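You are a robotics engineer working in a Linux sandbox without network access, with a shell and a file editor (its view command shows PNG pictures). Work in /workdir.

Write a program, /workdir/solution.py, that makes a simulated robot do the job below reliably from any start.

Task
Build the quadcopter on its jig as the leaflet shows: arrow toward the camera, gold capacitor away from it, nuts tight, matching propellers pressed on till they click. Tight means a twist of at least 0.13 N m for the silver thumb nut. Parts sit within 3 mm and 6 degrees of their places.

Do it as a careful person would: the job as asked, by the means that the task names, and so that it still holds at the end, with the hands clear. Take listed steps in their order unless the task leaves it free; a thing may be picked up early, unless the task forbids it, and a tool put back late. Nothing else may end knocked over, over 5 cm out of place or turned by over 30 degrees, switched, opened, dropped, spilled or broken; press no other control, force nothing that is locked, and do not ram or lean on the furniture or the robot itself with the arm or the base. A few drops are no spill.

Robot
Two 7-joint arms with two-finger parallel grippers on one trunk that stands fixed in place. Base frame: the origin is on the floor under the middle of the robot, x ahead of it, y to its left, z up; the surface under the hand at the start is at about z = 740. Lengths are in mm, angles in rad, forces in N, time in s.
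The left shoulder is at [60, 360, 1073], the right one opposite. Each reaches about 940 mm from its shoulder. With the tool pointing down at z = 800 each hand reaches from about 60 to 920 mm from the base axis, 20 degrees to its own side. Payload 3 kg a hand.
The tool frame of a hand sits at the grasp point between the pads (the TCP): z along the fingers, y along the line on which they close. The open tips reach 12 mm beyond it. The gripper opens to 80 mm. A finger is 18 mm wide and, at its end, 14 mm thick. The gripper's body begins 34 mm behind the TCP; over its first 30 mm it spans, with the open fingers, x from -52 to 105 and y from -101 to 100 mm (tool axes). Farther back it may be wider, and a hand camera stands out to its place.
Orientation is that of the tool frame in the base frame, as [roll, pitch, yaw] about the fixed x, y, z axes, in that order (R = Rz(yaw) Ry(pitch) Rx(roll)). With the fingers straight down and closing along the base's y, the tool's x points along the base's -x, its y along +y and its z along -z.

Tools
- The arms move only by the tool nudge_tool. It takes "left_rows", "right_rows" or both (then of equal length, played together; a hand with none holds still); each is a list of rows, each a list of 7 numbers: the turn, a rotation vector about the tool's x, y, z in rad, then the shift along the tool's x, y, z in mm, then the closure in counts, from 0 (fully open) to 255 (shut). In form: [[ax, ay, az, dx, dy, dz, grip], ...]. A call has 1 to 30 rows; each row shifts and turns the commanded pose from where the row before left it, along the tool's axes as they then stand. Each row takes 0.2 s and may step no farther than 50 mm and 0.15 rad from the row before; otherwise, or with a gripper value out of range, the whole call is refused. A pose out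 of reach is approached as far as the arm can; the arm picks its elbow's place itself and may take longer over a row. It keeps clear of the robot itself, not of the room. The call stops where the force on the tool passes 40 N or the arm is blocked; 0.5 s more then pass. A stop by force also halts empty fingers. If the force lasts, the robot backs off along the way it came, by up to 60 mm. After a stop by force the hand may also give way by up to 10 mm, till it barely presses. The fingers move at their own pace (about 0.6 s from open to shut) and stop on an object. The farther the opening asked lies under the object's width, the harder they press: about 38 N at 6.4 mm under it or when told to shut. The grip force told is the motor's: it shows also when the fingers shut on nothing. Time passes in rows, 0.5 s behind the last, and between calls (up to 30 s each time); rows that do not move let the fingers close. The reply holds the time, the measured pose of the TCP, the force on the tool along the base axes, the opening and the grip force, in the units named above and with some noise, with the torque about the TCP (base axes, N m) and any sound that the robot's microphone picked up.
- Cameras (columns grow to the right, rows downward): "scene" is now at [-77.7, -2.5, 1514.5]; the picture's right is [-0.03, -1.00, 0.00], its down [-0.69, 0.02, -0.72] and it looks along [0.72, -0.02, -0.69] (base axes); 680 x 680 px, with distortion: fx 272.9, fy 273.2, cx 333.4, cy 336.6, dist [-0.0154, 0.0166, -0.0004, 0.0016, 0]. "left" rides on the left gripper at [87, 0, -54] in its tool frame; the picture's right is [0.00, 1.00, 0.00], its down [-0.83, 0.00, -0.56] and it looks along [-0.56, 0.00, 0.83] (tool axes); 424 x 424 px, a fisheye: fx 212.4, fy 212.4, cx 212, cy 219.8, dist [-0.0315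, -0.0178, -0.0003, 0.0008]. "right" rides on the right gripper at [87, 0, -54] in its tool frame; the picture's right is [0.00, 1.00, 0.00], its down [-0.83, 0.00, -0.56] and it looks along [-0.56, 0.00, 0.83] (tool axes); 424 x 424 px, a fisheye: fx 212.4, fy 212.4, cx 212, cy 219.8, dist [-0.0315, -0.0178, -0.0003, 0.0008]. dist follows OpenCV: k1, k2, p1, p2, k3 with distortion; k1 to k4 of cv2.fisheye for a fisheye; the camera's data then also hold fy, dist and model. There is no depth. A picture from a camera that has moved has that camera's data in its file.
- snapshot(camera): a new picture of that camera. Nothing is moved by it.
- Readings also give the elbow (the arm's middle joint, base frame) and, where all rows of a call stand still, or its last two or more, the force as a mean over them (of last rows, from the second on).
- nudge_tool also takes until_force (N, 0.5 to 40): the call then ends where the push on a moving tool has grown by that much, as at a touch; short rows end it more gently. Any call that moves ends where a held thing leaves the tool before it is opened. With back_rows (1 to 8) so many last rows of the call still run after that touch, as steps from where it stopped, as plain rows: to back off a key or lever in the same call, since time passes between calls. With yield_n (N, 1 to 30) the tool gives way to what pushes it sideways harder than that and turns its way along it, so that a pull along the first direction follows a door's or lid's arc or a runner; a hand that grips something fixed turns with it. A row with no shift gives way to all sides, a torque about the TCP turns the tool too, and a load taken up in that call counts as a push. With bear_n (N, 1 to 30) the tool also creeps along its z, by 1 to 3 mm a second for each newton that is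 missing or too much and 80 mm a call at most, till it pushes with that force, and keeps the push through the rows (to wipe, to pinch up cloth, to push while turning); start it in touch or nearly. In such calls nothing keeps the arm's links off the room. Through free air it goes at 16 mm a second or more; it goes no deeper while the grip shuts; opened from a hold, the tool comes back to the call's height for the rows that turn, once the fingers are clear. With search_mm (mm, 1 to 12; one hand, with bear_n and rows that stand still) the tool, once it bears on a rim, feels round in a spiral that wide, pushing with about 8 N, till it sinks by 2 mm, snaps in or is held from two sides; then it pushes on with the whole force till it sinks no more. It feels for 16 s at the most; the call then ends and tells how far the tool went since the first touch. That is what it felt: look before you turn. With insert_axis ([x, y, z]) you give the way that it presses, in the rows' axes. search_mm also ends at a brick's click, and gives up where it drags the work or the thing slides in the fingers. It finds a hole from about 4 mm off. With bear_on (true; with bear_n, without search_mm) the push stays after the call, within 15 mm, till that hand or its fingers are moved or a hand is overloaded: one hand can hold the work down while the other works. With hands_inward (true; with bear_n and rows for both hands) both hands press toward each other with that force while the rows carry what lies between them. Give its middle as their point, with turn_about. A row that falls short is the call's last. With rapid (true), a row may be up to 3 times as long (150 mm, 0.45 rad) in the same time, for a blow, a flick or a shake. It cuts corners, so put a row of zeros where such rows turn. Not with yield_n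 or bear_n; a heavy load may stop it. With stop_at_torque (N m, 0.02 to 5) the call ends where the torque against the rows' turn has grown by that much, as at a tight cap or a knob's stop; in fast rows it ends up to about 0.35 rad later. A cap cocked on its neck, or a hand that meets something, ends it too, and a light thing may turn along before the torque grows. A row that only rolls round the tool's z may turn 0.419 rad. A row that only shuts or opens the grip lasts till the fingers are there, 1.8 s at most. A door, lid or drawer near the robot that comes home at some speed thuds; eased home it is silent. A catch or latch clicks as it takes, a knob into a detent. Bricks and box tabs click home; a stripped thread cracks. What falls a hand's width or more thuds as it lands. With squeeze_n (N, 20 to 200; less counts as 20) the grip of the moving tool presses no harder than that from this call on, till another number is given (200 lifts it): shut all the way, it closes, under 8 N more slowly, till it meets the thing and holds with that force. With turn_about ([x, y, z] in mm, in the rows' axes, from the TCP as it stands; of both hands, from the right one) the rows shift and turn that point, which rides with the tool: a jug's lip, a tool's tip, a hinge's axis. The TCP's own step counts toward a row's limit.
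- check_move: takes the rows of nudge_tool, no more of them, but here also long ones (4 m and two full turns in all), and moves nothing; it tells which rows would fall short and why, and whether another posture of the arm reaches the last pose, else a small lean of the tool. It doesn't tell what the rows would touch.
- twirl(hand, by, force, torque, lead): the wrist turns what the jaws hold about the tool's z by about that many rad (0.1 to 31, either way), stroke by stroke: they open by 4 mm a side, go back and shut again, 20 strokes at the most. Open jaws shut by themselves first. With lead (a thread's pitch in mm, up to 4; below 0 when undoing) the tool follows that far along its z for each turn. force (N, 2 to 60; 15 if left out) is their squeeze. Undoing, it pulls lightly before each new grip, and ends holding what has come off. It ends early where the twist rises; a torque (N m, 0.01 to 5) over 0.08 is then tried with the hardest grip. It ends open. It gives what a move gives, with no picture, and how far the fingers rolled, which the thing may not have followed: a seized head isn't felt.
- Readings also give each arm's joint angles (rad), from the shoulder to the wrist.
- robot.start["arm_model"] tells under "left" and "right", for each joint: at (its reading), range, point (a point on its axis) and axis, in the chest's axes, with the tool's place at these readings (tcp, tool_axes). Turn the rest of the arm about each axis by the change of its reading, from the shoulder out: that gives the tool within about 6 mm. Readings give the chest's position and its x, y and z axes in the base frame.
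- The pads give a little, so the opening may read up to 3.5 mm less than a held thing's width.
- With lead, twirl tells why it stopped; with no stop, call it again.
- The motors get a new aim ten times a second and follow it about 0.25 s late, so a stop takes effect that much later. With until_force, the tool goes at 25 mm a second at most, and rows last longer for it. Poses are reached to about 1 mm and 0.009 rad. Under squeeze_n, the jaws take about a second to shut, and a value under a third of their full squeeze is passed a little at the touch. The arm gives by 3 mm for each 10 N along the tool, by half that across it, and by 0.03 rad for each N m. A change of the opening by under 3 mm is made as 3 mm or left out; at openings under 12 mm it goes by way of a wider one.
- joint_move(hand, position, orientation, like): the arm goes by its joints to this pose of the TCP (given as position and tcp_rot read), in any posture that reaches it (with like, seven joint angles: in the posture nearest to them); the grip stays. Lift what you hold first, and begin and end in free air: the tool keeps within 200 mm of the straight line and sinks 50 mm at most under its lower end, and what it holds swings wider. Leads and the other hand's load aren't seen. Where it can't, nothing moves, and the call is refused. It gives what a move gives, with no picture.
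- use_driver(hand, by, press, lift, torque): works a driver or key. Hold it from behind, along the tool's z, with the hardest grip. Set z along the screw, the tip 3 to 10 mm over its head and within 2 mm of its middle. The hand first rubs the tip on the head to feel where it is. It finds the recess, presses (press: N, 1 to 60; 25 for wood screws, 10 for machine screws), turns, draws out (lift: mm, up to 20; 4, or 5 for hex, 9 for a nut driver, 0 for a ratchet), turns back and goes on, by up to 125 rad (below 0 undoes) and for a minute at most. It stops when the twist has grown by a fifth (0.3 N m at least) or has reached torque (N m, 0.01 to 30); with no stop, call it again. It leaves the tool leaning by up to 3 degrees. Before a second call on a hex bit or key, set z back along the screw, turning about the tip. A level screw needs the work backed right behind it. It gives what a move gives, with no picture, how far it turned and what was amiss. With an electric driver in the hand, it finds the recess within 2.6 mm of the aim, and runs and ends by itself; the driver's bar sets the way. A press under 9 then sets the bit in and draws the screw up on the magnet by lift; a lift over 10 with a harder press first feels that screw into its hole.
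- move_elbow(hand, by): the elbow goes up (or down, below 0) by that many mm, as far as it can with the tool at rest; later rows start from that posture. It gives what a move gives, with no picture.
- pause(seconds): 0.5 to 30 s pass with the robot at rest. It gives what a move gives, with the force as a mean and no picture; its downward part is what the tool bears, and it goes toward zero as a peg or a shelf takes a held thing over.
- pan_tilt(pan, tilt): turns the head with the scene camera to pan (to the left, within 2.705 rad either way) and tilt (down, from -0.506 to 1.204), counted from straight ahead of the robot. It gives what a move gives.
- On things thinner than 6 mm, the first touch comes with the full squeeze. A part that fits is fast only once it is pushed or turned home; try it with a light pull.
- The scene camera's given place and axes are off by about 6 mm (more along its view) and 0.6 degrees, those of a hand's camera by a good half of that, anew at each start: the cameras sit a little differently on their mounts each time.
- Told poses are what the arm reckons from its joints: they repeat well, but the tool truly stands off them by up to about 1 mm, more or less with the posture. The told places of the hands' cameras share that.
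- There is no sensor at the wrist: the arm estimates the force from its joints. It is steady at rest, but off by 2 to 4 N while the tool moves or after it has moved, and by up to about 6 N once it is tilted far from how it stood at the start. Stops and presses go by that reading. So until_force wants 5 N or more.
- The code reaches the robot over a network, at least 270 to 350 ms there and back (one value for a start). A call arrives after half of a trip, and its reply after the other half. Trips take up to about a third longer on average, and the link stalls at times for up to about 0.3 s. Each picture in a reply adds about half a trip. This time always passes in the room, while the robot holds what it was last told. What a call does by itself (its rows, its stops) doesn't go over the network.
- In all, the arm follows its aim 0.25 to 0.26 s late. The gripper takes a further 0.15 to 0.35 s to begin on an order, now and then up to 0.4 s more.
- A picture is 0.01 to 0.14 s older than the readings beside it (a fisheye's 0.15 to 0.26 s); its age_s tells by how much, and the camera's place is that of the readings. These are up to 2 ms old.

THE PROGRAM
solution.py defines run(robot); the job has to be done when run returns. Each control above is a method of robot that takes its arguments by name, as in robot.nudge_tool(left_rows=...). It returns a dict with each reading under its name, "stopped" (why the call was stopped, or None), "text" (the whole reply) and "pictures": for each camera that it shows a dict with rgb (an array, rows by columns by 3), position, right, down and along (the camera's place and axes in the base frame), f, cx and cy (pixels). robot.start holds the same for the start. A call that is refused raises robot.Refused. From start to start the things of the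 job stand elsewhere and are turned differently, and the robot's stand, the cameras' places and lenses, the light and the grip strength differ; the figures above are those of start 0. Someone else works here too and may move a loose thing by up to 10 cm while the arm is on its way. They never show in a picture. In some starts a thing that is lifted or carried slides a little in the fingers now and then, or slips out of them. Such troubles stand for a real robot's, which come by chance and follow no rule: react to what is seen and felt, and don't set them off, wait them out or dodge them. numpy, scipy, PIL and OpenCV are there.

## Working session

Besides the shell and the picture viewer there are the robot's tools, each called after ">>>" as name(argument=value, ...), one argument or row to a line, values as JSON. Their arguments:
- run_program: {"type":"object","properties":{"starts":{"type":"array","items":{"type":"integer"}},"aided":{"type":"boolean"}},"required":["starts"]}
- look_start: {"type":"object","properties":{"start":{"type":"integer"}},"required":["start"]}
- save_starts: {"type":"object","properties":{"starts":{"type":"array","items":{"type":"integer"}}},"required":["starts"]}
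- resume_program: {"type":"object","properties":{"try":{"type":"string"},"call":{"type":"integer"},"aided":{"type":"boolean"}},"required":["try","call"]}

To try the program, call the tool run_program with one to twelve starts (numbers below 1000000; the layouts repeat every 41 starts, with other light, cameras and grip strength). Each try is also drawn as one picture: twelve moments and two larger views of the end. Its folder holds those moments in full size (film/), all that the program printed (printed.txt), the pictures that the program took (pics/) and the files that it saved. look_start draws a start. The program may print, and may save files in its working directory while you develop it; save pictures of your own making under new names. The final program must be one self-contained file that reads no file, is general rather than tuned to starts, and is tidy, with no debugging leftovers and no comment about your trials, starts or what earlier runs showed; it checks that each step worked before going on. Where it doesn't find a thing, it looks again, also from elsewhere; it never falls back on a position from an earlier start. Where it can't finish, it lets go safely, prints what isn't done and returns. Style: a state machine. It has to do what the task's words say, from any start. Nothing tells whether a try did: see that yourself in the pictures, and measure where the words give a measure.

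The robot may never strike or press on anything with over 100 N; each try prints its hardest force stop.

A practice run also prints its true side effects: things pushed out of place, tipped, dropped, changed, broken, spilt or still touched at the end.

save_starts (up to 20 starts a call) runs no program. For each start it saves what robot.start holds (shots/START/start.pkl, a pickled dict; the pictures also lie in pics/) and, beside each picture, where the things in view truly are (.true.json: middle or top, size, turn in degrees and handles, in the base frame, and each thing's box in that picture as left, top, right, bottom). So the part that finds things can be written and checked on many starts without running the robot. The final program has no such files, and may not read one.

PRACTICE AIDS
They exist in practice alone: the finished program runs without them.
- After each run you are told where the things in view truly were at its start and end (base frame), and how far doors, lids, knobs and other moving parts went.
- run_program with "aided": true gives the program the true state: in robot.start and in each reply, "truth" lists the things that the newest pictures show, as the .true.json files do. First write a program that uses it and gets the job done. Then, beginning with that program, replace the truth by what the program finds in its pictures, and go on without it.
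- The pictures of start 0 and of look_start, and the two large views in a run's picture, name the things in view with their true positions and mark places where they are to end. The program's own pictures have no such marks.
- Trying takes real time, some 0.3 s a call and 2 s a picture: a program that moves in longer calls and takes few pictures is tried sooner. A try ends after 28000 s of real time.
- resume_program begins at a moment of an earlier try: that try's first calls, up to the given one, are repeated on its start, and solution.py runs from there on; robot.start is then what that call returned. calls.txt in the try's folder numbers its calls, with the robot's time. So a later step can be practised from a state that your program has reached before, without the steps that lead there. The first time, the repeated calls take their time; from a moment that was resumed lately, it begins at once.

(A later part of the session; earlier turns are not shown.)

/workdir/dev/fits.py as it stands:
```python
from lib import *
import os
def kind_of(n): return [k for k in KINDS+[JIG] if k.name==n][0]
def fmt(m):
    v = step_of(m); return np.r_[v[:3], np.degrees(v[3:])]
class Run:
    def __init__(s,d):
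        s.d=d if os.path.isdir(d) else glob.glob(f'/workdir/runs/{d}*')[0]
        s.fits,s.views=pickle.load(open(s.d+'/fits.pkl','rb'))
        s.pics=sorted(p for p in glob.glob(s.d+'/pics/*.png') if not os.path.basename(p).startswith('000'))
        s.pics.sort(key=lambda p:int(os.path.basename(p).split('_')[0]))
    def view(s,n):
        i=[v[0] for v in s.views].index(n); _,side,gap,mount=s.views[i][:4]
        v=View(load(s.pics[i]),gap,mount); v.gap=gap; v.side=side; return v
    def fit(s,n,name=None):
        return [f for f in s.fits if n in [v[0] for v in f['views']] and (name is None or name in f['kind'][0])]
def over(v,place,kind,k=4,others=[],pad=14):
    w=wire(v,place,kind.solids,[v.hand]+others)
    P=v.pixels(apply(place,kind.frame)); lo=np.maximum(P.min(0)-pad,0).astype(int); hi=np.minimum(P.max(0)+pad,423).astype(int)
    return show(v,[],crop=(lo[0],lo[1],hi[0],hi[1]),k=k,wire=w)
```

```bash
cd /workdir && cat src/d_hand.py src/e_plan.py
```

```text
# ---------------------------------------------------------------- moving

ARM_LENGTH, WRIST_BACK, WRIST_OUT = 719.0, 207.0, 88.0
TWIST_RANGE = np.radians([-203, 105])
PLAY = np.array([0.55] * 3 + [0.005] * 3)       # how far the tool may rest from its commanded pose
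SHUT, OPEN = 0.0, 80.0


def tool_pose(position, heading, lean=0.0):
    """Fingers down and the camera looking along heading; lean swings the finger tips that way."""
    return flat(*position, heading) @ spin((0, np.pi - lean, 0))


def looking_at(target, heading, lean, distance):
    """The tool's pose from which its camera has the target in view, clear of the fingers."""
    sight = np.array([-np.sin(0.42), 0, np.cos(0.42)])
    return tool_pose(target, heading, lean) @ pose(-distance * sight - MOUNT[:3, 3])


def backed(tool, distance):
    return tool @ pose((0, 0, -distance))


def heading_of(tool):
    return float(np.arctan2(-tool[0, 1], tool[1, 1]))


class Dropped(Exception):
    """The part has slipped out of the fingers."""


class Hand:
    """One arm with its gripper and camera."""

    def __init__(self, robot, side):
        self.robot, self.side = robot, side
        self.sign = 1 if side == "left" else -1
        self.shoulder = np.add(robot.start["chest position"], robot.start["arm_model"][side]["point"][0])
        self.home = list(robot.start[f"{side}_joint angles"])
        self.mount = MOUNT
        self.opening = OPEN
        self.load = 0           # the width of what it holds
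        self.heard = ""
        self.aim = np.eye(4)
        self._read(robot.start)
        self.aim = self.tool

    def _read(self, reply):
        turn = Rotation.from_euler("xyz", reply[f"{self.side}_tcp_rot"]).as_matrix()
        self.tool = pose(reply[f"{self.side}_position"], turn)
        self.gap, self.joints = reply[f"{self.side}_finger_gap"], reply[f"{self.side}_joint angles"]
        self.force = np.array(reply[f"{self.side}_force"])
        self.heard += reply.get("heard") or ""
        self.aim = self.tool @ step(np.clip(step_of(inv(self.tool) @ self.aim), -PLAY, PLAY))
        return reply

    def _shoulder_from(self, tools):
        return np.einsum("...ji,...j->i...", tools[..., :3, :3], self.shoulder - tools[..., :3, 3])

    def twist(self, tools):
        """The last joint's angle with the tool at these poses."""
        x, y, _ = self._shoulder_from(tools)
        middle = TWIST_RANGE.mean()
        return wrap(np.arctan2(self.sign * y, x) - middle) + middle

    def spare_reach(self, tools):
        """How many mm the arm could still stretch at these poses (below 0: it doesn't get there)."""
        x, y, z = self._shoulder_from(tools)
        allowed = (np.abs(self.twist(tools) - TWIST_RANGE.mean()) < np.ptp(TWIST_RANGE) / 2)
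        allowed &= self.sign * tools[..., 1, 3] > -280
        return np.where(allowed, ARM_LENGTH - np.hypot(np.hypot(x, y) - WRIST_OUT, z + WRIST_BACK), -1)

    def _parts(self, tool):
        """A pose as position, heading and tilt, with the heading counted the way the wrist can turn."""
        x, y, _ = tool[:3, 3] - self.shoulder
        about = np.arctan2(y, x) + self.sign * self.twist(tool)
        heading = about + wrap(heading_of(tool) - about)
        return np.concatenate([tool[:3, 3], [heading], step_of(inv(tool_pose((0, 0, 0), heading)) @ tool)[3:]])

    def _play(self, poses, **options):
        """Send the rows that lead through these poses; tells whether nothing held the tool up."""
        grip = round(255 * (1 - self.opening / OPEN))
        for first in range(0, len(poses), 30):
            chain = [self.aim] + poses[first:first + 30]
            rows = [[*map(float, np.roll(step_of(inv(a) @ b), 3)), grip] for a, b in zip(chain, chain[1:])]
            self.aim = chain[-1]
            reply = self._read(self.robot.nudge_tool(**{f"{self.side}_rows": rows}, **options))
            if self.load and (self.gap < self.load - 6 or "left the tool" in (reply["stopped"] or "")):
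                raise Dropped
            if reply["stopped"] or self.off(chain[-1]) > 10:
                return False
        return True

    def move(self, *goals, pace=40.0, **options):
        """Go straight from goal to goal, at most pace mm a row."""
        poses, start = [], self._parts(self.aim)
        for goal in goals:
            end = self._parts(goal)
            turn = abs(end[3] - start[3]) + length(end[4:] - start[4:])
            rows = int(max(length(end[:3] - start[:3]) / pace, turn / 0.125)) + 1
            poses += [tool_pose(part[:3], part[3]) @ spin(part[4:]) for part in np.linspace(start, end, rows + 1)[1:]]
            start = end
        return self._play(poses, **options)

    def stay(self, rows=1, **options):
        return self._play([self.aim] * rows, **options)

    def off(self, goal):
        """How far the tool is from a pose, in units of its play."""
        return np.abs(step_of(inv(self.tool) @ goal) / PLAY).max()

    def settle(self, goal):
        """Take up what is left of the way to the goal; tells whether the tool is there."""
        for _ in range(3):
            if self.off(goal) < 1.15:
                break
            self.move(goal)
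        return self.off(goal) < 8

    def travel(self, goal, height, pace=40.0):
        """Go up to that height, across on the robot's side of the work, and down to the goal."""
        def over(tool, radius=np.inf):
            out = tool[:2, 3] - self.shoulder[:2]
            spot = self.shoulder[:2] + out * min(1, radius / length(out))
            return pose((*spot, max(height, tool[2, 3])), tool[:3, :3])

        way = [over(self.aim), over(goal), goal]
        if abs(self._parts(goal)[3] - self._parts(self.aim)[3]) > 0.3 or length((goal - self.aim)[:2, 3]) > 120:
            way[1:1] = [over(self.aim, 730), over(goal, 730)]
        return self.move(*way, pace=pace) and self.settle(goal)

    def unwind(self):
        """Put the elbow back over the shoulder if it has wandered far; the tool has to be well clear of everything."""
        if abs(self.joints[2]) > 1:
            turn = Rotation.from_matrix(self.tool[:3, :3]).as_euler("xyz")
            with suppress(self.robot.Refused):
                self._read(self.robot.joint_move(hand=self.side, position=self.tool[:3, 3].tolist(),
                                                 orientation=turn.tolist(), like=self.home))

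    def set_fingers(self, opening):
        self.opening, self.load = opening, 0
        return self.stay(2)

    def twirl(self, **options):
        """Tells how far the fingers rolled, and whether they met the torque asked for."""
        reply = self._read(self.robot.twirl(hand=self.side, **options))
        self.opening, self.load = self.gap, 0
        return reply["fingers rolled"], "torque asked" in (reply["stopped"] or "")

    def look(self):
        return View(self.robot.snapshot(camera=self.side)["pictures"][self.side], self.gap, self.mount)


# ---------------------------------------------------------------- choosing a grip

FINGER_ROOMS = {13.0: 0, 6.0: 2.5}      # how much wider than a part the fingers open, and at what cost
LEANS = (0, 4, -4, 8, -8, 12, -12, 16, -16, 21, -21, 26, -26, 31, -31, 36, -36, 40, -40, -45, -50, -55)
ROLL = 0.6                              # how far the line on which the fingers close may slope
RELEASES = np.array([tool_pose((0, 0, 0), 0, lean) @ spin((roll, 0, 0))
                     for lean in np.radians(range(-55, 56, 5)) for roll in np.radians(range(-30, 31, 10))])


@dataclass(eq=False)
class Grip:
    """A way to hold a kind of part."""
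    tool: np.ndarray            # the tool's pose in the part's frame
    width: float
    opening: float
    cost: float
    rest: np.ndarray = None     # of a pinch: the most upright pose over the table in which it can let go of the part


@dataclass(eq=False)
class Move:
    """A hand takes a part at one pose of its tool and lets go of it at another."""
    hand: Hand
    grip: Grip
    pick: np.ndarray
    put: np.ndarray
    cost: float
    aside: bool = False         # the part goes to a rest on the table, to be taken anew


@lru_cache(maxsize=None)
def grips(kind):
    found = []
    for hold in kind.holds:
        for heading, lean, room in itertools.product(hold.headings, LEANS, FINGER_ROOMS):
            angle = np.radians(lean)
            tips = (hold.along, 0, hold.depth + 9 * abs(np.sin(angle)) + 4 * np.cos(angle))
            cost = (hold.cost + FINGER_ROOMS[room] + abs(lean) / 6 + (lean / 20) ** 2
                    + abs(wrap(heading - hold.headings[0], 180)) / 15)
            tool = backed(tool_pose(tips, np.radians(heading), angle), 8)
            found.append(Grip(tool, hold.width, hold.width + room, cost))
    return sorted(found, key=lambda grip: grip.cost)


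def pinches(kind, place):
    """Grips on a part that lies anyhow: across any two faces, wherever the rest of it is out of the way."""
    rng, (points, normals, _), down = np.random.default_rng(0), kind.skin, -place[2, :3]
    itself = Surroundings(np.vstack([kind.frame, points]), -np.inf, [])
    for point, normal in zip(points, normals):
        width = 200 - min(solid.entry(point - 200 * normal, normal[None])[0] for solid in kind.solids)
        if not 2 < width < OPEN - max(FINGER_ROOMS) or abs(normal @ down) > ROLL:
            continue
        middle, wide = point - normal * width / 2, round(width + max(FINGER_ROOMS))
        for across in normal * rng.choice((1, -1), (96 // min(len(kind.turns()), 6), 1)):
            level = np.cross(across, down) / length(np.cross(across, down))
            lean, aside, depth = rng.uniform((min(LEANS), -6.5, 3.5), (max(LEANS), 6.5, 12))
            tool = (pose(middle, np.column_stack([level, across, np.cross(level, across)]))
                    @ spin((0, -np.radians(lean), 0)) @ pose((aside, 0, depth - 12)))
            area = itself.clearance(tool, round(width + 2.5), wide, margin=0) > 0 and contact(kind, tool, width)
            if area > 8:
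                cost, rest = best_release(kind, tool, wide)
                cost += 200 / area + 12 / width + length(middle - kind.middle) / 6
                for room, more in FINGER_ROOMS.items():
                    yield Grip(tool, width, round(width + room), cost + more, rest)


def contact(kind, tool, width):
    """Over how many square mm the pads bear on the part, leaving out their rims."""
    spots = apply(tool, np.mgrid[-7:8, -1:2:2, -3:10].reshape(3, -1).T * (1, width / 2 - 0.3, 1))
    inside = np.min([solid.gap(spots) for solid in kind.solids], axis=0) < 0
    return inside.reshape(15, 2, 13).all(1).sum()


def best_release(kind, tool, opening):
    """The cost and the pose of a part so held that is as upright and as low over the table as the hand allows."""
    ups, hull = RELEASES[:, 2, :3].T, np.vstack([solid.corners for solid in hand_hull(SHUT, opening)])
    lowest, upright = (apply(inv(tool), kind.frame) @ ups).min(0), tool[2, :3] @ ups
    heights = np.maximum(-lowest, 3.5 - (hull @ ups).min(0))
    tilts = np.arccos(np.clip(np.abs(upright) if kind.reversible else upright, -1, 1))
    costs = (20 * tilts + 20 * (tilts > 0.3) + heights + lowest + 3 * ups[2]
             + 0.3 * (heights + apply(inv(tool), kind.middle) @ ups))
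    best = costs.argmin()
    return costs[best], raised(RELEASES[best], heights[best]) @ inv(tool)


@dataclass(eq=False)
class Surroundings:
    """What a hand has to keep clear of."""
    points: np.ndarray
    table: float
    mishaps: list               # poses of the tool that didn't work out

    def near(self, point, lowest):
        close = (length(self.points[:, :2] - point[:2]) < 270) & (self.points[:, 2] > lowest - 12)
        return Surroundings(self.points[close], self.table, self.mishaps)

    def clearance(self, tool, narrow, wide, margin=2):
        """How much room the hand has at this pose. All but the finger tips needs a margin on top."""
        local, least = apply(inv(tool), self.points), 30.0
        for solid in hand_hull(narrow, wide):
            near = local[((local - solid.middle) ** 2).sum(1) < (solid.radius + least) ** 2]
            room = solid.gap(near).min(initial=99)
            if solid.stuff != "pad":
                room = min(room, apply(tool, solid.corners)[:, 2].min() - self.table) - margin
            least = min(least, room)
        return least

    def misgiving(self, tool):
        return sum(10 * np.exp(-length(step_of(inv(tool) @ other) / ([8] * 3 + [0.4] * 3)) ** 2)
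                   for other in self.mishaps)


class Station:
    """A place of a part, and how the hands can hold it there."""

    def __init__(self, kind, place, surroundings, cost=0.0):
        self.cost, self.stances = cost, {}
        self.surroundings = surroundings.near(place[:3, 3], apply(place, kind.frame)[:, 2].min())
        self.places = place @ np.array(kind.turns())

    def stance(self, hand, grip):
        """The cost and the tool's pose of the best way for this hand to have this grip here (None: there is none)."""
        if (hand, grip) not in self.stances:
            self.stances[hand, grip] = self._best_stance(hand, grip)
        return self.stances[hand, grip]

    def cheapest(self, choices):
        """The least that any of these hands and grips costs here."""
        least = np.inf
        for hand, grip in choices:
            stance = grip.cost < least and self.stance(hand, grip)
            least = min(least, grip.cost + stance[0]) if stance else least
        return least

    def _best_stance(self, hand, grip):
        tools = self.places @ grip.tool
        spare, twist = hand.spare_reach(tools), hand.twist(tools)
        lean, roll, down, height = tools[:, 2].T
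        tips = height + 12 * down - 9 * np.abs(lean) - (grip.opening / 2 + 15.5) * np.abs(roll)
        cramped = np.maximum(np.maximum(twist - TWIST_RANGE[1] + 0.4, TWIST_RANGE[0] + 0.3 - twist), 0)
        costs = 30 / np.maximum(spare, 1) + 0.35 * np.abs(twist) + 3 * cramped + 8 * np.abs(roll)
        possible = (spare > 2.5) & (down < -0.5) & (np.abs(roll) < ROLL) & (tips > self.surroundings.table + 0.3)
        best = None
        for number in sorted(np.flatnonzero(possible), key=costs.__getitem__):
            if best and costs[number] >= best[0]:
                break
            room = self.surroundings.clearance(tools[number], grip.width, grip.opening)
            if room > 0.8:
                cost = costs[number] + max(0, 4 / room - 0.5) + self.surroundings.misgiving(tools[number])
                best = (cost, tools[number]) if not best or cost < best[0] else best
        return best


def link(start, end, choices, limit):
    """The cheapest move from one station to another that costs less than the limit."""
    best = None
    for hand, grip in choices:
        if grip.cost >= limit:
            break
        pick = start.stance(hand, grip)
        put = pick and grip.cost + pick[0] < limit and end.stance(hand, grip)
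        if put and grip.cost + pick[0] + put[0] < limit:
            best = Move(hand, grip, pick[1], put[1], grip.cost + pick[0] + put[0])
            limit = best.cost
    return best


def plan(choices, source, seat, rests):
    """The next move of an upright part: to its seat, or to one of the rests (cheapest first)."""
    best = link(source, seat, choices, 60)
    taking, fitting = source.cheapest(choices), seat.cheapest(choices)
    for rest in rests:
        limit = (best.cost if best else 90) - rest.cost
        if limit < taking + fitting + 3:
            break
        first = link(source, rest, choices, limit - fitting)
        second = first and link(seat, rest, choices, limit - first.cost)
        if second:
            best = Move(first.hand, first.grip, first.pick, first.put, first.cost + second.cost + rest.cost, True)
    return best


def salvage(hands, thing, source, rests):
    """The move that gets a fallen or wedged part out by some pinch, and leaves it as upright as can be."""
    best, limit = None, 150
    for grip, hand in itertools.product(sorted(pinches(thing.kind, thing.place), key=lambda grip: grip.cost), hands):
        pick = grip.cost + 2 < limit and source.stance(hand, grip)
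        put = pick and grip.cost + pick[0] < limit and best_put(rests(grip.rest), hand, grip)
        if put:
            best, limit = Move(hand, grip, pick[1], put[1], grip.cost + pick[0] + put[0], True), grip.cost + pick[0] - 1
    return best


def best_put(rests, hand, grip):
    """The cost and the tool's pose of the best way to set a part so held down on one of the rests (None: no way)."""
    best = None
    for rest in itertools.islice(rests, 400):
        if best and rest.cost + 2 > best[0]:
            break
        put = rest.stance(hand, grip)
        if put and (not best or rest.cost + put[0] < best[0]):
            best = rest.cost + put[0], put[1]
    return best
```

```bash
cd /workdir && sed -n 1,290p src/f_job.py
```

```text
# ---------------------------------------------------------------- the job

TABLE_GUESS = 740.0
HOVER = 5.0                     # of a part over the posts that take it
TOUCH, SIDE_PUSH, PRESS = 7.0, 18.0, 33.0       # N
SNUG, FIRM = 0.2, 0.35          # N m
THREAD_PITCH = 0.8
# Where to try a part that doesn't go on at once, ahead of and beside where the pictures put its seat.
SHIFTS = [(0, 0), (-1.2, 0), (1.2, 0), (0, 1.1), (0, -1.1), (-2.2, 0), (2.2, 0)]
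TRIES = 9
# Where to look over the table, for the left hand and mirrored for the right: x, y, heading, lean.
SURVEY = [(620, 70, 0, 0), (660, 250, 0, 0), (660, 440, 0, 0), (840, 410, 0, 0.35), (850, 190, 0, 0.35)]
WIDER_SURVEY = [(760, 170, -1.3, 0), (760, 380, -1.3, 0), (680, 560, 0, 0), (840, 550, 0, 0.35), (760, 380, 1.0, 0)]
# How to look at one place from all sides: heading, lean.
SIDES = [(0, 0.45), (0, 0), (1.2, 0), (-1.2, 0.25), (-1.9, 0), (-3.0, -0.1)]


class Job:
    """The state machine. Each state is a method that returns the next one."""

    def __init__(self, robot):
        self.robot = robot
        self.hands = [Hand(robot, "left"), Hand(robot, "right")]
        self.hand = self.hands[0]
        self.steps = leaflet()
        self.arms, self.nuts = ([step_ for step_ in self.steps if step_.kind in kinds]
                                for kinds in (ARMS.values(), [NUT]))
        self.table = TABLE_GUESS
        self.jig = self.ground = None
        self.loose = []
        self.step = self.thing = self.move = None
        self.held = None        # the part's pose in the tool's frame
        self.seat = None        # where it is to go, as the hand that holds it sees it
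        self.lost = None        # where a part was last, that is now unaccounted for
        self.mishaps = []
        self.slack = False      # the present nut is to be left loose for a while
        self.tries = self.misses = self.rounds = 0

    def run(self):
        state = self.find_jig
        while state:
            try:
                state = state()
            except Dropped:
                state = self.recover
            except self.robot.Refused as refusal:
                print(f"The robot refused a call: {refusal}")
                state = None
        self.finish()

    # -------- what is known of the table

    def fixed(self):
        return [thing for thing in [self.jig] + [step.part for step in self.steps] if thing]

    def scene(self, *without):
        return [thing.shape for thing in self.fixed() + self.loose if thing not in without]

    def surroundings(self, *without):
        points = [thing.frame for thing in self.fixed() + self.loose if thing not in without]
        points += [self.ground.wood(), self.ground.leaflet(self.jig.place[0, 3] + 115)]
        return Surroundings(np.vstack(points), self.table, self.mishaps)

    def base(self):
        return self.step.base.part if self.step.base else self.jig

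    def target(self):
        return self.base().place @ self.step.seat

    def is_missing(self, kind):
        needed = sum(step.kind is kind and not step.part for step in self.steps)
        return needed > sum(thing.kind is kind for thing in self.loose)

    def is_seated(self, thing):
        seat = thing.kind.like(self.target(), thing.place)
        off = thing.middle - apply(seat, thing.kind.middle)
        return (length(off[:2]) < 2.7 and -5 < off[2] < self.step.play
                and length(step_of(inv(seat) @ thing.place)[3:]) < np.radians(5.5))

    def find_seated(self, views, place):
        """Take in a part that the views show on the present seat, about this place; tells whether there is one."""
        kind = self.step.kind
        sideways = 2 if kind in ARMS.values() or self.step.base else 0.6
        place, agreed = refine(views, place, kind.solids, self.scene(), [0.6, sideways, 2, 0.01, 0.01, 0.02])
        thing = Thing(kind, righted(place, kind.middle))
        if agreed < 0.35 or not self.is_seated(thing):
            return False
        self.loose.append(thing)
        for view in views:
            view.explain([thing.shape])
        return True

    def review(self, views):
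        """Account for the known things in the views, and forget those that are gone from their places."""
        for view in views:
            view.explain([thing.shape for thing in self.fixed()])
        for thing in list(self.loose):
            score = likeness([view for view in views if view.shows(thing.middle, 300)], thing.kind, thing.place)
            if score is not None and score < 0.08:
                self.loose.remove(thing)
        for view in views:
            view.explain([thing.shape for thing in self.loose])

    def add_missing(self, views):
        """Take in the parts that are unaccounted for, and the lie of the table."""
        for kind in filter(self.is_missing, KINDS):
            self.loose += discover(views, kind, self.scene(), self.table, tumbled=self.tries and kind is self.step.kind)
        for view in views:
            self.ground.add(view)

    def rests(self, thing, attitude=pose()):
        """The stations on the bare table where a part can be set down, cheapest first."""
        kind, surroundings = thing.kind, self.surroundings(thing)
        room = self.ground.bare(surroundings.points)
        spots = self.ground.points[::4, ::4][room[::4, ::4] > 25]
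        costs = (4 + 100 / room[self.ground.cells(spots)]
                 + (length(spots - thing.middle) + length(spots - self.target()[:3, 3])) / 200)
        yaws = np.arange(0, 2 * np.pi if tilt_of(attitude) else kind.period or 0.1, np.pi / 4)
        for number, yaw in itertools.product(np.argsort(costs), yaws):
            place = flat(*spots[number], yaw) @ pose(-apply(attitude, kind.middle) * (1, 1, 0)) @ attitude
            if room[self.ground.cells(apply(place, kind.frame))].min() > 14:
                yield Station(kind, place, surroundings, costs[number])

    # -------- moves that several states make

    def park(self, hand):
        goal = tool_pose((640, 590 * hand.sign, self.table + 250), 0)
        if length((hand.tool - goal)[:3, 3]) > 20 and hand.travel(goal, self.table + 150):
            hand.unwind()

    def travel(self, hand, goal):
        """Go there over all that lies on the table, with the other hand out of the way."""
        self.park(self.hands[hand is self.hands[0]])
        top = max([self.table + BOLT_TOP] + [thing.frame[:, 2].max() for thing in self.fixed() + self.loose])
        bulk = [solid.corners for solid in hand_hull(SHUT, round(hand.opening))]
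        if hand.load:
            bulk.append(apply(self.held, self.thing.kind.frame))
        ups = np.linspace(hand.aim[2, :3], goal[2, :3], 5)
        lowest = (np.vstack(bulk) @ ups.T / length(ups)).min()
        return hand.travel(goal, top - lowest + (13 if hand.load else 40), pace=25 if hand.load else 40)

    def is_free(self, hand, tool, surroundings):
        return hand.spare_reach(tool) > 3 and surroundings.clearance(tool, SHUT, round(hand.opening)) > 8

    def tour(self, hand, tools):
        """The views from these poses."""
        hand.opening, views = OPEN, []
        for tool in tools:
            if self.ground is None or self.is_free(hand, tool, self.surroundings()):
                self.travel(hand, tool)
                views.append(hand.look())
        return views

    def overlook(self, hand, vantages):
        return self.tour(hand, [looking_at((x, y * hand.sign, self.table), heading * hand.sign, lean, 255)
                                for x, y, heading, lean in vantages])

    def circle(self, hand, point, distance, sides=SIDES):
        middle = (*point[:2], self.table + FRAME_TOP)
        return self.tour(hand, [looking_at(middle, heading * hand.sign, lean, distance) for heading, lean in sides])

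    def take_hold(self):
        """Lower the open fingers over the part and shut them; tells whether they are round it."""
        hand, pick = self.hand, self.move.pick
        hand.move(backed(pick, 40))
        if hand.move(backed(pick, 14), pace=5, until_force=TOUCH) and hand.move(pick, pace=2, until_force=TOUCH):
            hand.settle(pick)
        if length((hand.tool - pick)[:3, 3]) < 3.5:
            hand.set_fingers(SHUT)
        return abs(hand.gap - self.move.grip.width + 1) < 3

    def back_off(self):
        """Open the fingers a little, and draw the hand straight back."""
        self.hand.set_fingers(self.move.grip.opening)
        self.hand.move(backed(self.hand.aim, 42), pace=14)

    def holding(self, place):
        """The tool's pose that has the held part at this place."""
        return self.thing.kind.like(place, self.move.put @ self.held) @ inv(self.held)

    def above_seat(self):
        return (self.hand.tool @ self.held)[2, 3] - self.seat[2, 3]

    def retry(self, why, state=None):
        """Count a mishap, and go on with the given state or take the step up again from its start."""
        print(f"{self.step.name}: {why}")
        self.tries += 1
        return state or self.take_stock

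    # -------- getting to know the place

    def find_jig(self):
        for vantage in [(750, 30, 0, 0.1)] + SURVEY + WIDER_SURVEY:
            for hand in self.hands:
                found = discover(self.overlook(hand, [vantage]), JIG, [], self.table)
                if found:
                    self.jig = Thing(JIG, flat(*found[0].place[:2, 3], self.table, yaw_of(found[0].place)))
                    return self.calibrate
        print("The jig is nowhere to be seen.")
        return None

    def calibrate(self):
        places = []
        for hand in self.hands:
            views = self.circle(hand, self.jig.place[:3, 3], 165)
            result = calibrate(views, self.jig.place)
            result = result or calibrate(views + self.circle(hand, self.jig.place[:3, 3], 200), self.jig.place)
            if not result:
                print(f"The {hand.side} camera doesn't make out the jig.")
                return None
            hand.mount, self.jig.place = result
            places.append(self.jig.place)
        self.jig.place = places[0] @ step(step_of(inv(places[0]) @ places[1]) / 2)
        self.table = self.jig.place[2, 3]
        return self.survey

    def survey(self):
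        views = [view for hand in self.hands[::-1] for view in self.overlook(hand, SURVEY)]
        self.ground = Ground(self.table)
        self.review(views)
        self.add_missing(views)
        return self.next_step

    # -------- finding a part

    def next_step(self):
        if self.step in self.nuts and all(nut.part for nut in self.nuts):
            return self.straighten_arm if self.slack else self.true_up
        self.step = next((step_ for step_ in self.steps if not step_.part), None)
        self.tries, self.lost, self.mishaps = 0, None, []
        return self.step and self.take_stock

    def take_stock(self):
        return self.search if self.is_missing(self.step.kind) else self.choose_part

    def search(self):
        """Look from more and more places until all parts of the wanted kind are accounted for."""
        hands = sorted(self.hands, key=lambda hand: hand is not self.hand)
        rounds = [(self.circle, hand, self.lost, 190) for hand in hands if self.lost is not None]
        rounds += [(self.overlook, hand, vantages) for vantages in (SURVEY, WIDER_SURVEY) for hand in hands]
        rounds += [(self.circle, hand, self.jig.place[:3, 3] + (0, 70 * hand.sign, 0), 190) for hand in hands]
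        for look, *where in rounds:
            views = look(*where)
            self.review(views)
            near = [view for view in views if view.shows(self.target()[:3, 3], 260)]
            if near and not any(self.is_seated(thing) for thing in self.loose if thing.kind is self.step.kind):
                self.find_seated(near, raised(self.target(), self.step.play - 2.5))
            self.add_missing(views)
            if not self.is_missing(self.step.kind):
                break
        return self.choose_part

    def choose_part(self):
        """Settle which part goes on next and how, unless one sits on the seat already."""
        step_, target = self.step, self.target()
        things = sorted((thing for thing in self.loose if thing.kind is step_.kind),
                        key=lambda thing: (not self.is_seated(thing), length(thing.middle - self.jig.middle)))
        seated = things and self.is_seated(things[0])
        if seated and step_.fast:
            step_.part = things[0]
            self.loose.remove(step_.part)
            return self.next_step
        if self.tries >= TRIES:
            return None
        choices = [(hand, grip) for grip in grips(step_.kind) for hand in self.hands]
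        for self.thing in things[:1] if seated else things:
            surroundings = self.surroundings(self.thing)
            source, seat = (Station(step_.kind, place, surroundings) for place in (self.thing.place, target))
            if seated:
                # A nut is turned about the hand's axis, so only the upright grip will do.
                self.move = link(source, source, choices[:2] if step_.kind is NUT else choices, 90)
            else:
                self.move = (tilt_of(self.thing.place) < 0.02 and plan(choices, source, seat, self.rests(self.thing))
                             or salvage(self.hands, self.thing, source, partial(self.rests, self.thing)))
            if self.move:
                self.hand = self.move.hand
                return self.measure_part
        self.loose = [thing for thing in self.loose if thing not in things]
        self.tries += 2
        return self.retry("there is no way to take the part where it lies" if things else "the part isn't to be seen")

    def measure_part(self):
        """Look at the part from two sides, the second time from right over the grip."""
        hand, thing, kind, move = self.hand, self.thing, self.thing.kind, self.move
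        hand.opening = move.grip.opening
        above, surroundings = backed(move.pick, 45), self.surroundings()
        level = flat(0, 0, 0, heading_of(above))
        aside = [pose(apply(level, shift)) @ above for shift in
                 ((70, 0, 20), (50, 0, 45), (0, 60, 15), (0, -60, 15), (-15, 60, 40), (-15, -60, 40), (-50, 0, 20))]
        aside = next((tool for tool in aside if self.is_free(hand, tool, surroundings)), raised(above, 60))
```

```bash
cd /workdir && sed -n 290,560p src/f_job.py; cat dev/hooks.py
```

```text
        aside = next((tool for tool in aside if self.is_free(hand, tool, surroundings)), raised(above, 60))
        self.travel(hand, aside)
        views = [hand.look()]
        hand.move(pose((*above[:2, 3], aside[2, 3]), above[:3, :3]), above)
        views.append(hand.look())
        self.loose.remove(thing)
        self.review(views)
        sway = kind.sway * (tilt_of(thing.place) > 0.02)
        place, agreed = pinpoint(views, kind, [thing.place], self.scene(), self.table, sway)
        if agreed < AGREED or (likeness(views[-1:], kind, place) or 1) < 0.08:
            self.lost, state = thing.middle, self.retry("the part isn't where it was seen")
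            self.add_missing(views)
            return state
        place = raised(place, max(self.table - 0.3 - apply(place, kind.frame)[:, 2].min(), 0))
        pick = kind.like(place, thing.place) @ inv(thing.place) @ move.pick
        change, move.pick, thing.place = step_of(inv(move.pick) @ pick), pick, place
        self.loose.append(thing)
        for view in views:
            view.explain([thing.shape])
        self.add_missing(views)
        if np.abs(change / ([5] * 3 + [0.1] * 3)).max() > 1 or not self.is_clear(pick):
            return self.retry("the part lies differently than it seemed")
        return self.grasp

    def is_clear(self, pick):
        grip = self.move.grip
        return self.surroundings(self.thing).clearance(pick, grip.width, grip.opening) > -1.5

    # -------- moving a part

    def grasp(self):
        hand, thing, grip, pick = self.hand, self.thing, self.move.grip, self.move.pick
        if not self.take_hold():
            self.mishaps.append(pick)
            self.back_off()
            return self.retry("the fingers didn't get round the part as they should")
        self.held = inv(hand.tool) @ thing.kind.like(thing.place, pick @ inv(grip.tool))
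        self.held[1, 3] = inv(grip.tool)[1, 3]
        hand.load, self.misses = grip.width, 0
        self.loose.remove(thing)
        if self.is_seated(thing):
            self.seat = self.target()
            return self.press_home if self.step.base else self.slacken if self.slack else self.tighten
        hand.move(raised(hand.aim, 12), pace=4)
        return self.set_down if self.move.aside else self.carry

    def recover(self):
        """Get the empty hand clear of where the part fell."""
        self.lost = self.hand.tool[:3, 3]
        self.back_off()
        return self.retry("the part slipped out of the fingers")

    def set_aside(self):
        """Find a rest for the part in the fingers."""
        self.thing.place = self.hand.tool @ self.held
        self.move.put = (best_put(self.rests(self.thing), self.hand, self.move.grip) or (0, self.move.pick))[1]
        return self.set_down

    def set_down(self):
        hand, put = self.hand, self.move.put
        self.travel(hand, raised(put, 16))
        if not hand.move(raised(put, 1), pace=1.5, until_force=TOUCH):
            hand.move(raised(hand.aim, 1.5))
        self.thing.place = put @ inv(self.move.grip.tool)
        if self.move.grip.rest is None:
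            self.loose.append(self.thing)
        else:
            self.lost = self.thing.middle
        self.back_off()
        self.tries += 0.5
        return self.take_stock

    def carry(self):
        if self.travel(self.hand, raised(self.holding(self.target()), self.step.post + HOVER)):
            return self.align
        self.mishaps.append(self.move.put)
        return self.retry("the hand didn't get over the seat", self.set_aside)

    # -------- fitting a part

    def check_hold(self, view):
        """Bring the part's pose in the fingers up to date; tells whether it is still held squarely."""
        solids, place, pads = self.thing.kind.solids, view.tool @ self.held, view.tool @ pose((0, 0, 6))
        # The hand's own camera can't tell how a round part leans toward it.
        pivot = 0.06 if self.thing.kind.period else 0.002
        fits = [refine([view], place, solids, [], [0.3, 0.5, 0.3, 0.01, pivot / 6, 0.02], pads, (5, 3, 2))]
        for slide in (0, 3, 6):
            slid, agreed = refine([view], raised(place, -slide), solids, [], [0.7, 0.5, 2, 0.01, pivot, 0.02], pads)
            fits.append((slid, agreed - 0.12))
        place, agreed = max(fits, key=lambda fit: fit[1])
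        if agreed > 0.3:
            self.held = inv(view.tool) @ place
        return agreed > 0.3 and length(step_of(self.held @ self.move.grip.tool)[3:]) < 0.14

    def align(self):
        """Put the part right over its posts, by pictures that show both."""
        hand, base, views = self.hand, self.base(), []
        start, spreads = hand.aim, [0.4] * 3 + [0.001] * 3
        if self.step.base:
            # The blades hide the motor, and its arm has some play on the bolt.
            spreads = [0.6, 2, 0.4, 0.001, 0.001, 0.02]
            for side in (22, -22):
                hand.move(raised(start @ pose((0, side, 0)), 6), pace=20)
                views.append(hand.look())
            hand.move(start, pace=20)
        views.append(hand.look())
        if not self.check_hold(views[-1]):
            return self.retry("the part has slid in the fingers", self.set_aside)
        for view in views:
            view.hand = view.tool, view.hand[1] + [solid.moved(self.held) for solid in self.thing.kind.solids]
        place, agreed = refine(views, base.place, base.kind.solids, self.scene(base), spreads)
        if self.step.base and agreed > AGREED:
            base.place = place
        self.seat = (place if agreed > AGREED else base.place) @ self.step.seat
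        hover = raised(self.holding(self.seat), self.step.post + HOVER)
        hand.move(hover)
        hand.settle(hover)
        return self.insert

    def sinks(self):
        """Lower the part again and again, so that a chamfer can lead it; tells whether it gets down to its seat."""
        stalls = 0
        while stalls < 2 and self.above_seat() > self.step.play:
            height = self.above_seat()
            self.hand.move(raised(self.hand.aim, -height - 2), pace=1.5, until_force=TOUCH)
            stalls += height - self.above_seat() < 0.5
        return stalls < 2 and length((self.hand.tool @ self.held - self.seat)[:2, 3]) < 3.5

    def insert(self):
        """Lower the part onto its posts; where it lands on their tops, try it a little to each side."""
        hand, step_, start = self.hand, self.step, self.hand.aim
        for ahead, aside in SHIFTS:
            shifted = pose(apply(flat(0, 0, 0, heading_of(start)), (ahead, aside, 0))) @ start
            hand.settle(shifted)
            if self.sinks():
                return self.press_home if step_.base else self.let_go
            hand.move(raised(hand.aim, start[2, 3] - hand.aim[2, 3]), pace=3)
        self.misses += 1
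        return self.retry("the part doesn't go down on its posts", self.align if self.misses < 2 else self.set_aside)

    def press_home(self):
        """Press the propeller down harder and harder till it clicks, giving way to what pushes sideways."""
        hand = self.hand
        hand.heard = ""
        for _ in range(16):
            free = hand.move(pose((*0.08 * hand.force[:2], -2.5)) @ hand.aim, pace=1)
            if "snap" in hand.heard or hand.force[2] > PRESS or not free:
                break
        hand.stay(2)
        for _ in range(5):
            if hand.force[2] > TOUCH:
                hand.move(raised(hand.aim, 0.45 * hand.force[2]), pace=2)
        self.step.fast = "snap" in hand.heard
        return self.let_go if self.step.fast else self.retry("the propeller didn't click", self.let_go)

    def tighten(self):
        """Turn the nut till it has resisted twice in a row, then give it a last stroke with the hardest grip."""
        hand, total, stops = self.hand, 0, 0
        while total < 70 and stops < 2:
            rolled, resisted = hand.twirl(by=5 if stops else 31, force=30, torque=SNUG, lead=THREAD_PITCH)
            total += max(rolled, 3)
            stops = (stops * (rolled < 1) + 1) * resisted
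        if stops < 2:
            return self.retry("the nut doesn't get tight", self.let_go)
        hand.twirl(by=1.2, force=60, torque=FIRM)
        self.step.fast, self.step.play = True, 2.5
        return self.let_go

    def slacken(self):
        self.hand.twirl(by=-1.5, force=60, lead=-THREAD_PITCH)
        self.step.fast = True
        return self.let_go

    def let_go(self):
        self.thing.place = raised(self.seat, np.clip(self.above_seat(), 0, self.step.play - 2.5))
        self.back_off()
        return self.inspect

    def inspect(self):
        """See where the part has ended."""
        if self.find_seated([self.hand.look()], self.thing.place):
            return self.choose_part
        self.lost = self.thing.middle
        return self.retry("the part doesn't seem to sit on its seat")

    # -------- setting the motor arms straight

    def motor_offsets(self):
        """How far the motors stand aside: of their places on the frame, and of their places on the jig."""
        views = self.circle(self.hand, self.jig.place[:3, 3], 200, SIDES[:3])
        for arm in self.arms:
            place, agreed = refine(views, arm.part.place, arm.kind.solids, self.scene(arm.part),
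                                   [0.6, 3, 0.4, 0.001, 0.001, 0.03])
            arm.part.place = place if agreed > AGREED else arm.part.place
        frame, _ = refine(views, self.jig.place, FRAME, self.scene(self.jig) + [(self.jig.place, STAND)],
                          [0.5, 0.5, 0.5, 0.001, 0.001, 0.02])
        return np.array([[(inv(base @ arm.seat) @ arm.part.place)[1, 3] for arm in self.arms]
                         for base in (frame, self.jig.place)])

    def push_motor(self, arm, offset):
        """Take a motor arm by its motor, and push it across by as much as it is off."""
        station = Station(MOTOR, arm.place, self.surroundings(arm))
        move = link(station, station, [(hand, grip) for grip in grips(MOTOR) for hand in self.hands], 90)
        if not move:
            return
        self.move, self.hand, hand = move, move.hand, move.hand
        hand.opening = move.grip.opening
        if self.travel(hand, backed(move.pick, 40)) and self.take_hold():
            start, at_rest, way = hand.tool, hand.force, -np.sign(offset) * arm.place[:3, 1]
            for _ in range(16):
                hand.move(pose(1.5 * way) @ hand.aim)
                push = (at_rest - hand.force) @ way
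                if push > SIDE_PUSH or (hand.tool - start)[:3, 3] @ way - 0.06 * push > abs(offset) - 0.3:
                    break
            hand.move(pose(-0.3 * max(push - 3, 0) * way) @ hand.aim)
        self.back_off()

    def rework(self, nut):
        """Take a nut up again: to slacken it, or to tighten it after that."""
        self.loose.append(nut.part)
        self.step, self.slack, self.tries = nut, not self.slack, 0
        nut.part, nut.fast = None, False
        return self.choose_part

    def true_up(self):
        """Turning the nuts shakes the motor arms on their bolts: slacken the nut of any that has ended crooked."""
        offsets = np.abs(self.motor_offsets()[0])
        self.rounds += 1
        return self.rework(self.nuts[offsets.argmax()]) if offsets.max() > 2 and self.rounds <= 5 else self.centre_frame

    def straighten_arm(self):
        corner = self.nuts.index(self.step)
        for _ in range(5):
            offset = self.motor_offsets()[0, corner]
            if abs(offset) < 0.9:
                break
            self.push_motor(self.arms[corner].part, offset)
        return self.rework(self.step)

    def centre_frame(self):
        """The nuts also leave the frame turned as far as the jig lets it."""
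        for _ in range(3):
            offsets = self.motor_offsets()[1]
            askew = (offsets.max() + offsets.min()) / 2
            if abs(askew) < 0.8:
                break
            self.push_motor(self.arms[-1].part, askew)
        self.step = None
        return self.next_step

    def finish(self):
        hand = self.hand
        if hand.load:
            hand.load = 0
            hand.move(raised(hand.aim, self.table - hand.aim[2, 3]), pace=4, until_force=TOUCH)
            self.back_off()
        for hand in self.hands:
            self.park(hand)
        undone = [step.name for step in self.steps if not step.part or (self.slack and step is self.step)]
        print("Not done: " + ", ".join(undone) if undone else "The quadcopter is built.")


def run(robot):
    Job(robot).run()


# ======== development hooks
import pickle, time, os, sys, builtins
np.set_printoptions(precision=2, suppress=True, linewidth=200)
CFG = dict(stop=None, resume=None, skip=[], only=None)
#CFG#
_LOG = open('log.txt', 'w')
def dbg(*a):
    builtins.print(*a, file=_LOG, flush=True)
def print(*a):
    dbg('   PRINT', *a); builtins.print(*a)
def fmt(m):
    v = step_of(m); return np.r_[v[:3], np.degrees(v[3:])]
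class Spy:
    def __init__(s, robot):
        s.r = robot; s.start = robot.start; s.n = CFG.get('call0', 0); s.truth = robot.start.get('truth'); s.pics = []
    def __getattr__(s, name):
        f = getattr(s.r, name)
        if not callable(f) or isinstance(f, type): return f
        def call(**k):
            r = f(**k); s.n += 1
            if 'truth' in r: s.truth = r['truth']
            if name == 'snapshot':
                s.last = (s.n, r['pictures'][k['camera']])
                return r
            side = k.get('hand') or ('left' if 'left_rows' in k else 'right')
            extra = {a: b for a, b in r.items() if a not in ('text', 'pictures', 'truth', 'clock', 'chest position', 'chest axes', 'head pan, tilt', 'arm_model') and not a.startswith(('left_', 'right_')) and 'joints allow' not in a and b is not None}
            opts = {a: b for a, b in k.items() if not a.endswith('_rows')}
            extra.pop('stops so far', None)
            q = r.get(side + '_joint angles')
            if q and (abs(q[2]) > 1.1 or q[1] < 0) and s.n > 3: extra['q'] = q
            if opts or extra or CFG.get('verbose') or _NOW[0] in ('press_home',) or _PUSH[0]:
                dbg(f'   #{s.n} t{r.get("clock")} {name} {opts} -> p{r.get(side+"_position")} F{r.get(side+"_force")} M{r.get(side+"_moment")} g{r.get(side+"_finger_gap")}/{r.get(side+"_gripper_force")}', {a: str(b)[:(60 if 'as much as was asked' in str(b) else 400)] for a, b in extra.items()})
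            return r
        return call
_refine = refine
def refine(views, place, solids, others, spreads, axes=None, reaches=(6, 4, 2.5, 2)):
    out, agreed = _refine(views, place, solids, others, spreads, axes, reaches)
    name = [k.name for k in KINDS + [JIG] if k.solids is solids] or ['frame']
    dbg('   refine', name, [getattr(v, 'n', 0) for v in views], 'd', fmt(inv(place) @ out), 'at', fmt(out)[[0, 1, 2, 5]], f'tilt {np.degrees(tilt_of(out)):.0f} agreed {agreed:.2f}')
    _FITS.append(dict(views=[(getattr(v, 'n', 0), v.camera, v.tool, getattr(v, 'gap', 80)) for v in views], place=place, out=out, kind=name, spreads=spreads, agreed=agreed, axes=axes,
                      others=[(p, [k.name for k in KINDS + [JIG] if k.solids is s]) for p, s in others]))
    return out, agreed
_FITS = []; _NOW = ['']
_look = Hand.look
def look(self):
    v = _look(self); v.n = self.robot.last[0]; v.gap = self.gap
    _VIEWS.append((v.n, self.side, self.gap, self.mount, self.robot.truth))
    return v
_VIEWS = []
Hand.look = look
_RNG = np.random.default_rng(CFG.get('seed', int(time.time() * 1e3) % 100000 + os.getpid()))
_DROP = dict(arm=False, done=set())
_play = Hand._play
def play(self, poses, **options):
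    if _DROP['arm'] and len(poses) > 4:
        _DROP['arm'] = False
        k = int(_RNG.integers(2, min(len(poses), 25)))
        if CFG.get('spin'):
            k = max(k // 2, 2); _play(self, poses[:k]); a = _RNG.uniform(0, 6.28)
            self.move(raised(self.aim, 45)); g = self.aim @ spin(np.array([np.cos(a), np.sin(a), 0]) * _RNG.uniform(*CFG['spin']))
            self.move(g); poses = [self.aim] * 8; k = 1
        chain = [self.aim] + poses[:k + 3]
        rows = [[*map(float, np.roll(step_of(inv(a) @ b), 3)), 255 if i < k else 60] for i, (a, b) in enumerate(zip(chain, chain[1:]))]
        rows += [[0] * 6 + [60]] * 2
        self.aim = chain[-1]
        self._read(self.robot.nudge_tool(**{f'{self.side}_rows': rows}))
        self.opening = self.gap
        dbg(f'   INDUCED DROP at row {k} of {len(poses)}', poses[min(k + 1, len(poses) - 1)][:3, 3])
        raise Dropped
    return _play(self, poses, **options)
Hand._play = play
_twirl = Hand.twirl
def twirl(self, **options):
    if CFG.get('notwirl'):
        self.set_fingers(30); return 0.1, True
    def nuts():
        self.look(); return [(t['centre'][2], t['yaw']) for t in self.robot.truth or [] if 'nut' in t['name'] and length(np.subtract(t['centre'], self.tool[:3, 3])) < 25]
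    before = nuts() if self.load and self.robot.truth else ''
    out = _twirl(self, **options)
    if self.robot.truth: dbg('   NUT', before, out, nuts())
    return out
Hand.twirl = twirl
_offsets = Job.motor_offsets
def motor_offsets(self):
    out = _offsets(self)
    dbg('   OFFSETS frame', out[0], 'jig', out[1], 'slack', self.slack, 'round', self.rounds)
    if self.robot.truth: dbg('   TRUTH', [(t['name'][:6], t['centre'][:2], t['yaw']) for t in self.robot.truth if 'arm' in t['name'] or 'plate' in t['name']])
    return out
Job.motor_offsets = motor_offsets
_PUSH = [False]; _push = Job.push_motor
def push_motor(self, arm, offset):
    dbg('   PUSH', fmt(arm.place)[:2], round(offset, 2)); _PUSH[0] = CFG.get('pushlog'); _push(self, arm, offset); _PUSH[0] = False
Job.push_motor = push_motor
class Pk(pickle.Pickler):
    def persistent_id(s, o):
        if isinstance(o, Kind): return ('kind', o.name)
        if isinstance(o, Spy): return ('robot',)
        if isinstance(o, type) and o.__name__ in ('Job', 'Hand', 'Thing', 'Step', 'Ground', 'Move', 'Grip', 'View', 'Solid', 'Hold'): return ('class', o.__name__)
class Up(pickle.Unpickler):
    def persistent_load(s, i):
        if i[0] == 'kind': return [k for k in KINDS + [JIG] if k.name == i[1]][0]
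        if i[0] == 'robot': return s.robot
        return globals()[i[1]]
def save(job, state, path):
    with open(path, 'wb') as f: Pk(f).dump((job, state))
def run(robot):
    spy = Spy(robot); t0 = time.time()
    if CFG['resume']:
        u = Up(open(CFG['resume'], 'rb')); u.robot = spy; job, name = u.load(); state = getattr(job, name)
        exec(CFG.get('patch', ''))
    else:
        job = Job(spy); state = job.find_jig
    os.makedirs('states', exist_ok=True)
    try:
        while state:
            name = _NOW[0] = state.__name__
            dbg(f'[{spy.n}] {name} {job.step.name if job.step else ""} ({time.time()-t0:.0f}s cpu {time.process_time():.0f})')
            if name in ('align', 'insert', 'tighten', 'press_home', 'choose_part', 'search', 'recover', 'inspect', 'survey', 'measure_part', 'true_up', 'straighten_arm') or not job.step: save(job, name, f'states/{spy.n}_{name}.pkl')
            if CFG['stop'] and eval(CFG['stop']): return
            if name == 'carry' and CFG.get('drop') and job.step.name not in _DROP['done']:
                _DROP['done'].add(job.step.name); _DROP['arm'] = bool(eval(CFG['drop']))
            try:
                state = state()
            except Dropped:
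                dbg('   DROPPED', job.step.name, name, job.hand.tool[:3, 3]); state = job.recover
            except robot.Refused as e:
                print('REFUSED', e); state = None
            if name == 'calibrate':
                for h in job.hands: dbg('   mount', fmt(inv(MOUNT) @ h.mount))
                dbg('   jig', fmt(job.jig.place))
            if name in ('survey', 'search'):
                for t in job.loose:
                    if name == 'survey' or t.kind is job.step.kind: dbg('   ', t.kind.name, fmt(t.place)[[0, 1, 2, 5]], f'tilt {np.degrees(tilt_of(t.place)):.0f}')
                if CFG['only'] and name == 'survey': job.steps = [s for s in job.steps if any(o in s.name for o in CFG['only'])]
            if name == 'choose_part' and state and state.__name__ == 'measure_part':
                m = job.move; dbg('   plan', m.hand.side, 'grip', fmt(inv(tool_pose((0,0,0),0)) @ m.grip.tool), f'open {m.grip.opening - m.grip.width:.0f} cost {m.cost:.1f}', f'ASIDE {m.put[:3,3]}' if m.aside else '', f'twist {np.degrees(m.hand.twist(m.pick)):.0f} spare {m.hand.spare_reach(m.pick):.0f}')
            if name == 'grasp' and job.hand.load: dbg('   held', fmt(job.held @ job.move.grip.tool), 'gap', job.hand.gap)
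            if name in ('align', 'insert', 'press_home') and job.hand.load and job.held is not None and job.seat is not None: dbg('   part vs seat', fmt(inv(job.thing.kind.like(job.seat, job.hand.tool @ job.held)) @ job.hand.tool @ job.held), 'held', fmt(job.held @ job.move.grip.tool))
        dbg(f'[{spy.n}] finish')
        job.finish()
    finally:
        pickle.dump((_FITS, _VIEWS), open('fits.pkl', 'wb'))
```

```bash
cd /workdir && ls runs/028_start87 runs/028_start87/states | tr '\n' ' '; cat dev/lg.sh; cat dev/t_v.py; cat dev/ed.py
```

```text
runs/028_start87: calls.txt film film.png fits.pkl log.txt pics printed.txt solution.py states  runs/028_start87/states: 0_find_jig.pkl 102_choose_part.pkl 102_measure_part.pkl 120_align.pkl 122_insert.pkl 126_inspect.pkl 127_choose_part.pkl 127_measure_part.pkl 140_align.pkl 142_insert.pkl 146_inspect.pkl 147_choose_part.pkl 147_measure_part.pkl 160_align.pkl 163_insert.pkl 167_inspect.pkl 168_choose_part.pkl 168_measure_part.pkl 184_align.pkl 186_insert.pkl 189_inspect.pkl 190_choose_part.pkl 190_measure_part.pkl 201_align.pkl 204_insert.pkl 207_inspect.pkl 208_choose_part.pkl 208_measure_part.pkl 223_align.pkl 226_insert.pkl 230_inspect.pkl 231_choose_part.pkl 231_measure_part.pkl 244_align.pkl 247_insert.pkl 264_inspect.pkl 265_choose_part.pkl 265_measure_part.pkl 282_align.pkl 286_insert.pkl 290_inspect.pkl 291_choose_part.pkl 291_measure_part.pkl 307_align.pkl 309_insert.pkl 313_inspect.pkl 314_choose_part.pkl 314_measure_part.pkl 325_align.pkl 328_insert.pkl 331_inspect.pkl 332_choose_part.pkl 332_measure_part.pkl 343_align.pkl 345_insert.pkl 348_inspect.pkl 349_choose_part.pkl 349_measure_part.pkl 365_tighten.pkl 378_inspect.pkl 379_choose_part.pkl 379_measure_part.pkl 398_align.pkl 400_insert.pkl 403_inspect.pkl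 404_choose_part.pkl 404_measure_part.pkl 414_tighten.pkl 41_survey.pkl 427_inspect.pkl 428_choose_part.pkl 428_measure_part.pkl 444_align.pkl 446_insert.pkl 449_inspect.pkl 450_choose_part.pkl 450_measure_part.pkl 461_tighten.pkl 474_inspect.pkl 475_choose_part.pkl 475_measure_part.pkl 489_align.pkl 493_insert.pkl 496_inspect.pkl 497_choose_part.pkl 497_measure_part.pkl 514_tighten.pkl 527_inspect.pkl 528_choose_part.pkl 528_true_up.pkl 537_choose_part.pkl 537_measure_part.pkl 552_inspect.pkl 553_choose_part.pkl 553_straighten_arm.pkl 594_choose_part.pkl 594_measure_part.pkl 602_tighten.pkl 611_inspect.pkl 612_choose_part.pkl 612_true_up.pkl 657_choose_part.pkl 657_measure_part.pkl 657_next_step.pkl 676_choose_part.pkl 676_measure_part.pkl 693_align.pkl 702_insert.pkl 703_press_home.pkl 714_inspect.pkl 715_choose_part.pkl 715_measure_part.pkl 72_choose_part.pkl 72_measure_part.pkl 72_next_step.pkl 733_align.pkl 741_insert.pkl 742_press_home.pkl 753_inspect.pkl 754_choose_part.pkl 754_measure_part.pkl 767_align.pkl 777_insert.pkl 778_press_home.pkl 788_inspect.pkl 789_choose_part.pkl 789_measure_part.pkl 7_calibrate.pkl 802_align.pkl 809_insert.pkl 810_press_home.pkl 822_inspect.pkl 823_choose_part.pkl 82_align.pkl 84_insert.pkl 88_inspect.pkl 89_choose_part.pkl 89_measure_part.pkl #!/bin/bash
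# usage: lg.sh run from to [maxlines]
awk -v a=$2 -v b=$3 'match($0,/^\[[0-9]+\]/){n=substr($0,2,RLENGTH-2)+0} n>=a&&n<=b' /workdir/runs/$1/log.txt | grep -vE "^\[[0-9]+\] (take_stock|next_step)" | sed -E -e "s/'hand': //; s/ M\[[^]]*\]//; s/nudge_tool //; s/'until_force'/uf/; s/ \([0-9]+s cpu [0-9]+\)//; s/, 'stopped in row.*//; s/stopped in row ([0-9]+) \((left|right) hand\): the force on the tool/r\1/; s/ t[0-9.]+ / /; s/ +/ /g; s/, 'insert_axis[^}]*//" | cut -c1-${W:-170} | head -${4:-60}
from fits import *
r=Run(sys.argv[1]); ims=[]
for n in map(int,sys.argv[2:]):
    v=r.view(n); ims.append(cv2.resize(gam(np.clip(v.rgb*190,0,255),.75),None,fx=1.4,fy=1.4)[::-1,::-1])
sheet(ims,3)
def sub(p,a,b):
    p='/workdir/src/'+{'a':'a_geom','b':'b_models','c':'c_vision','d':'d_hand','e':'e_plan','f':'f_job'}[p]+'.py' if len(p)==1 else p
    s=open(p).read(); assert s.count(a)==1,(s.count(a),a); open(p,'w').write(s.replace(a,b))
def between(p,a,b,new):
    q='/workdir/src/'+{'a':'a_geom','b':'b_models','c':'c_vision','d':'d_hand','e':'e_plan','f':'f_job'}[p]+'.py'
    s=open(q).read(); i=s.index(a); j=s.index(b,i+1); open(q,'w').write(s[:i]+new+s[j:])
```

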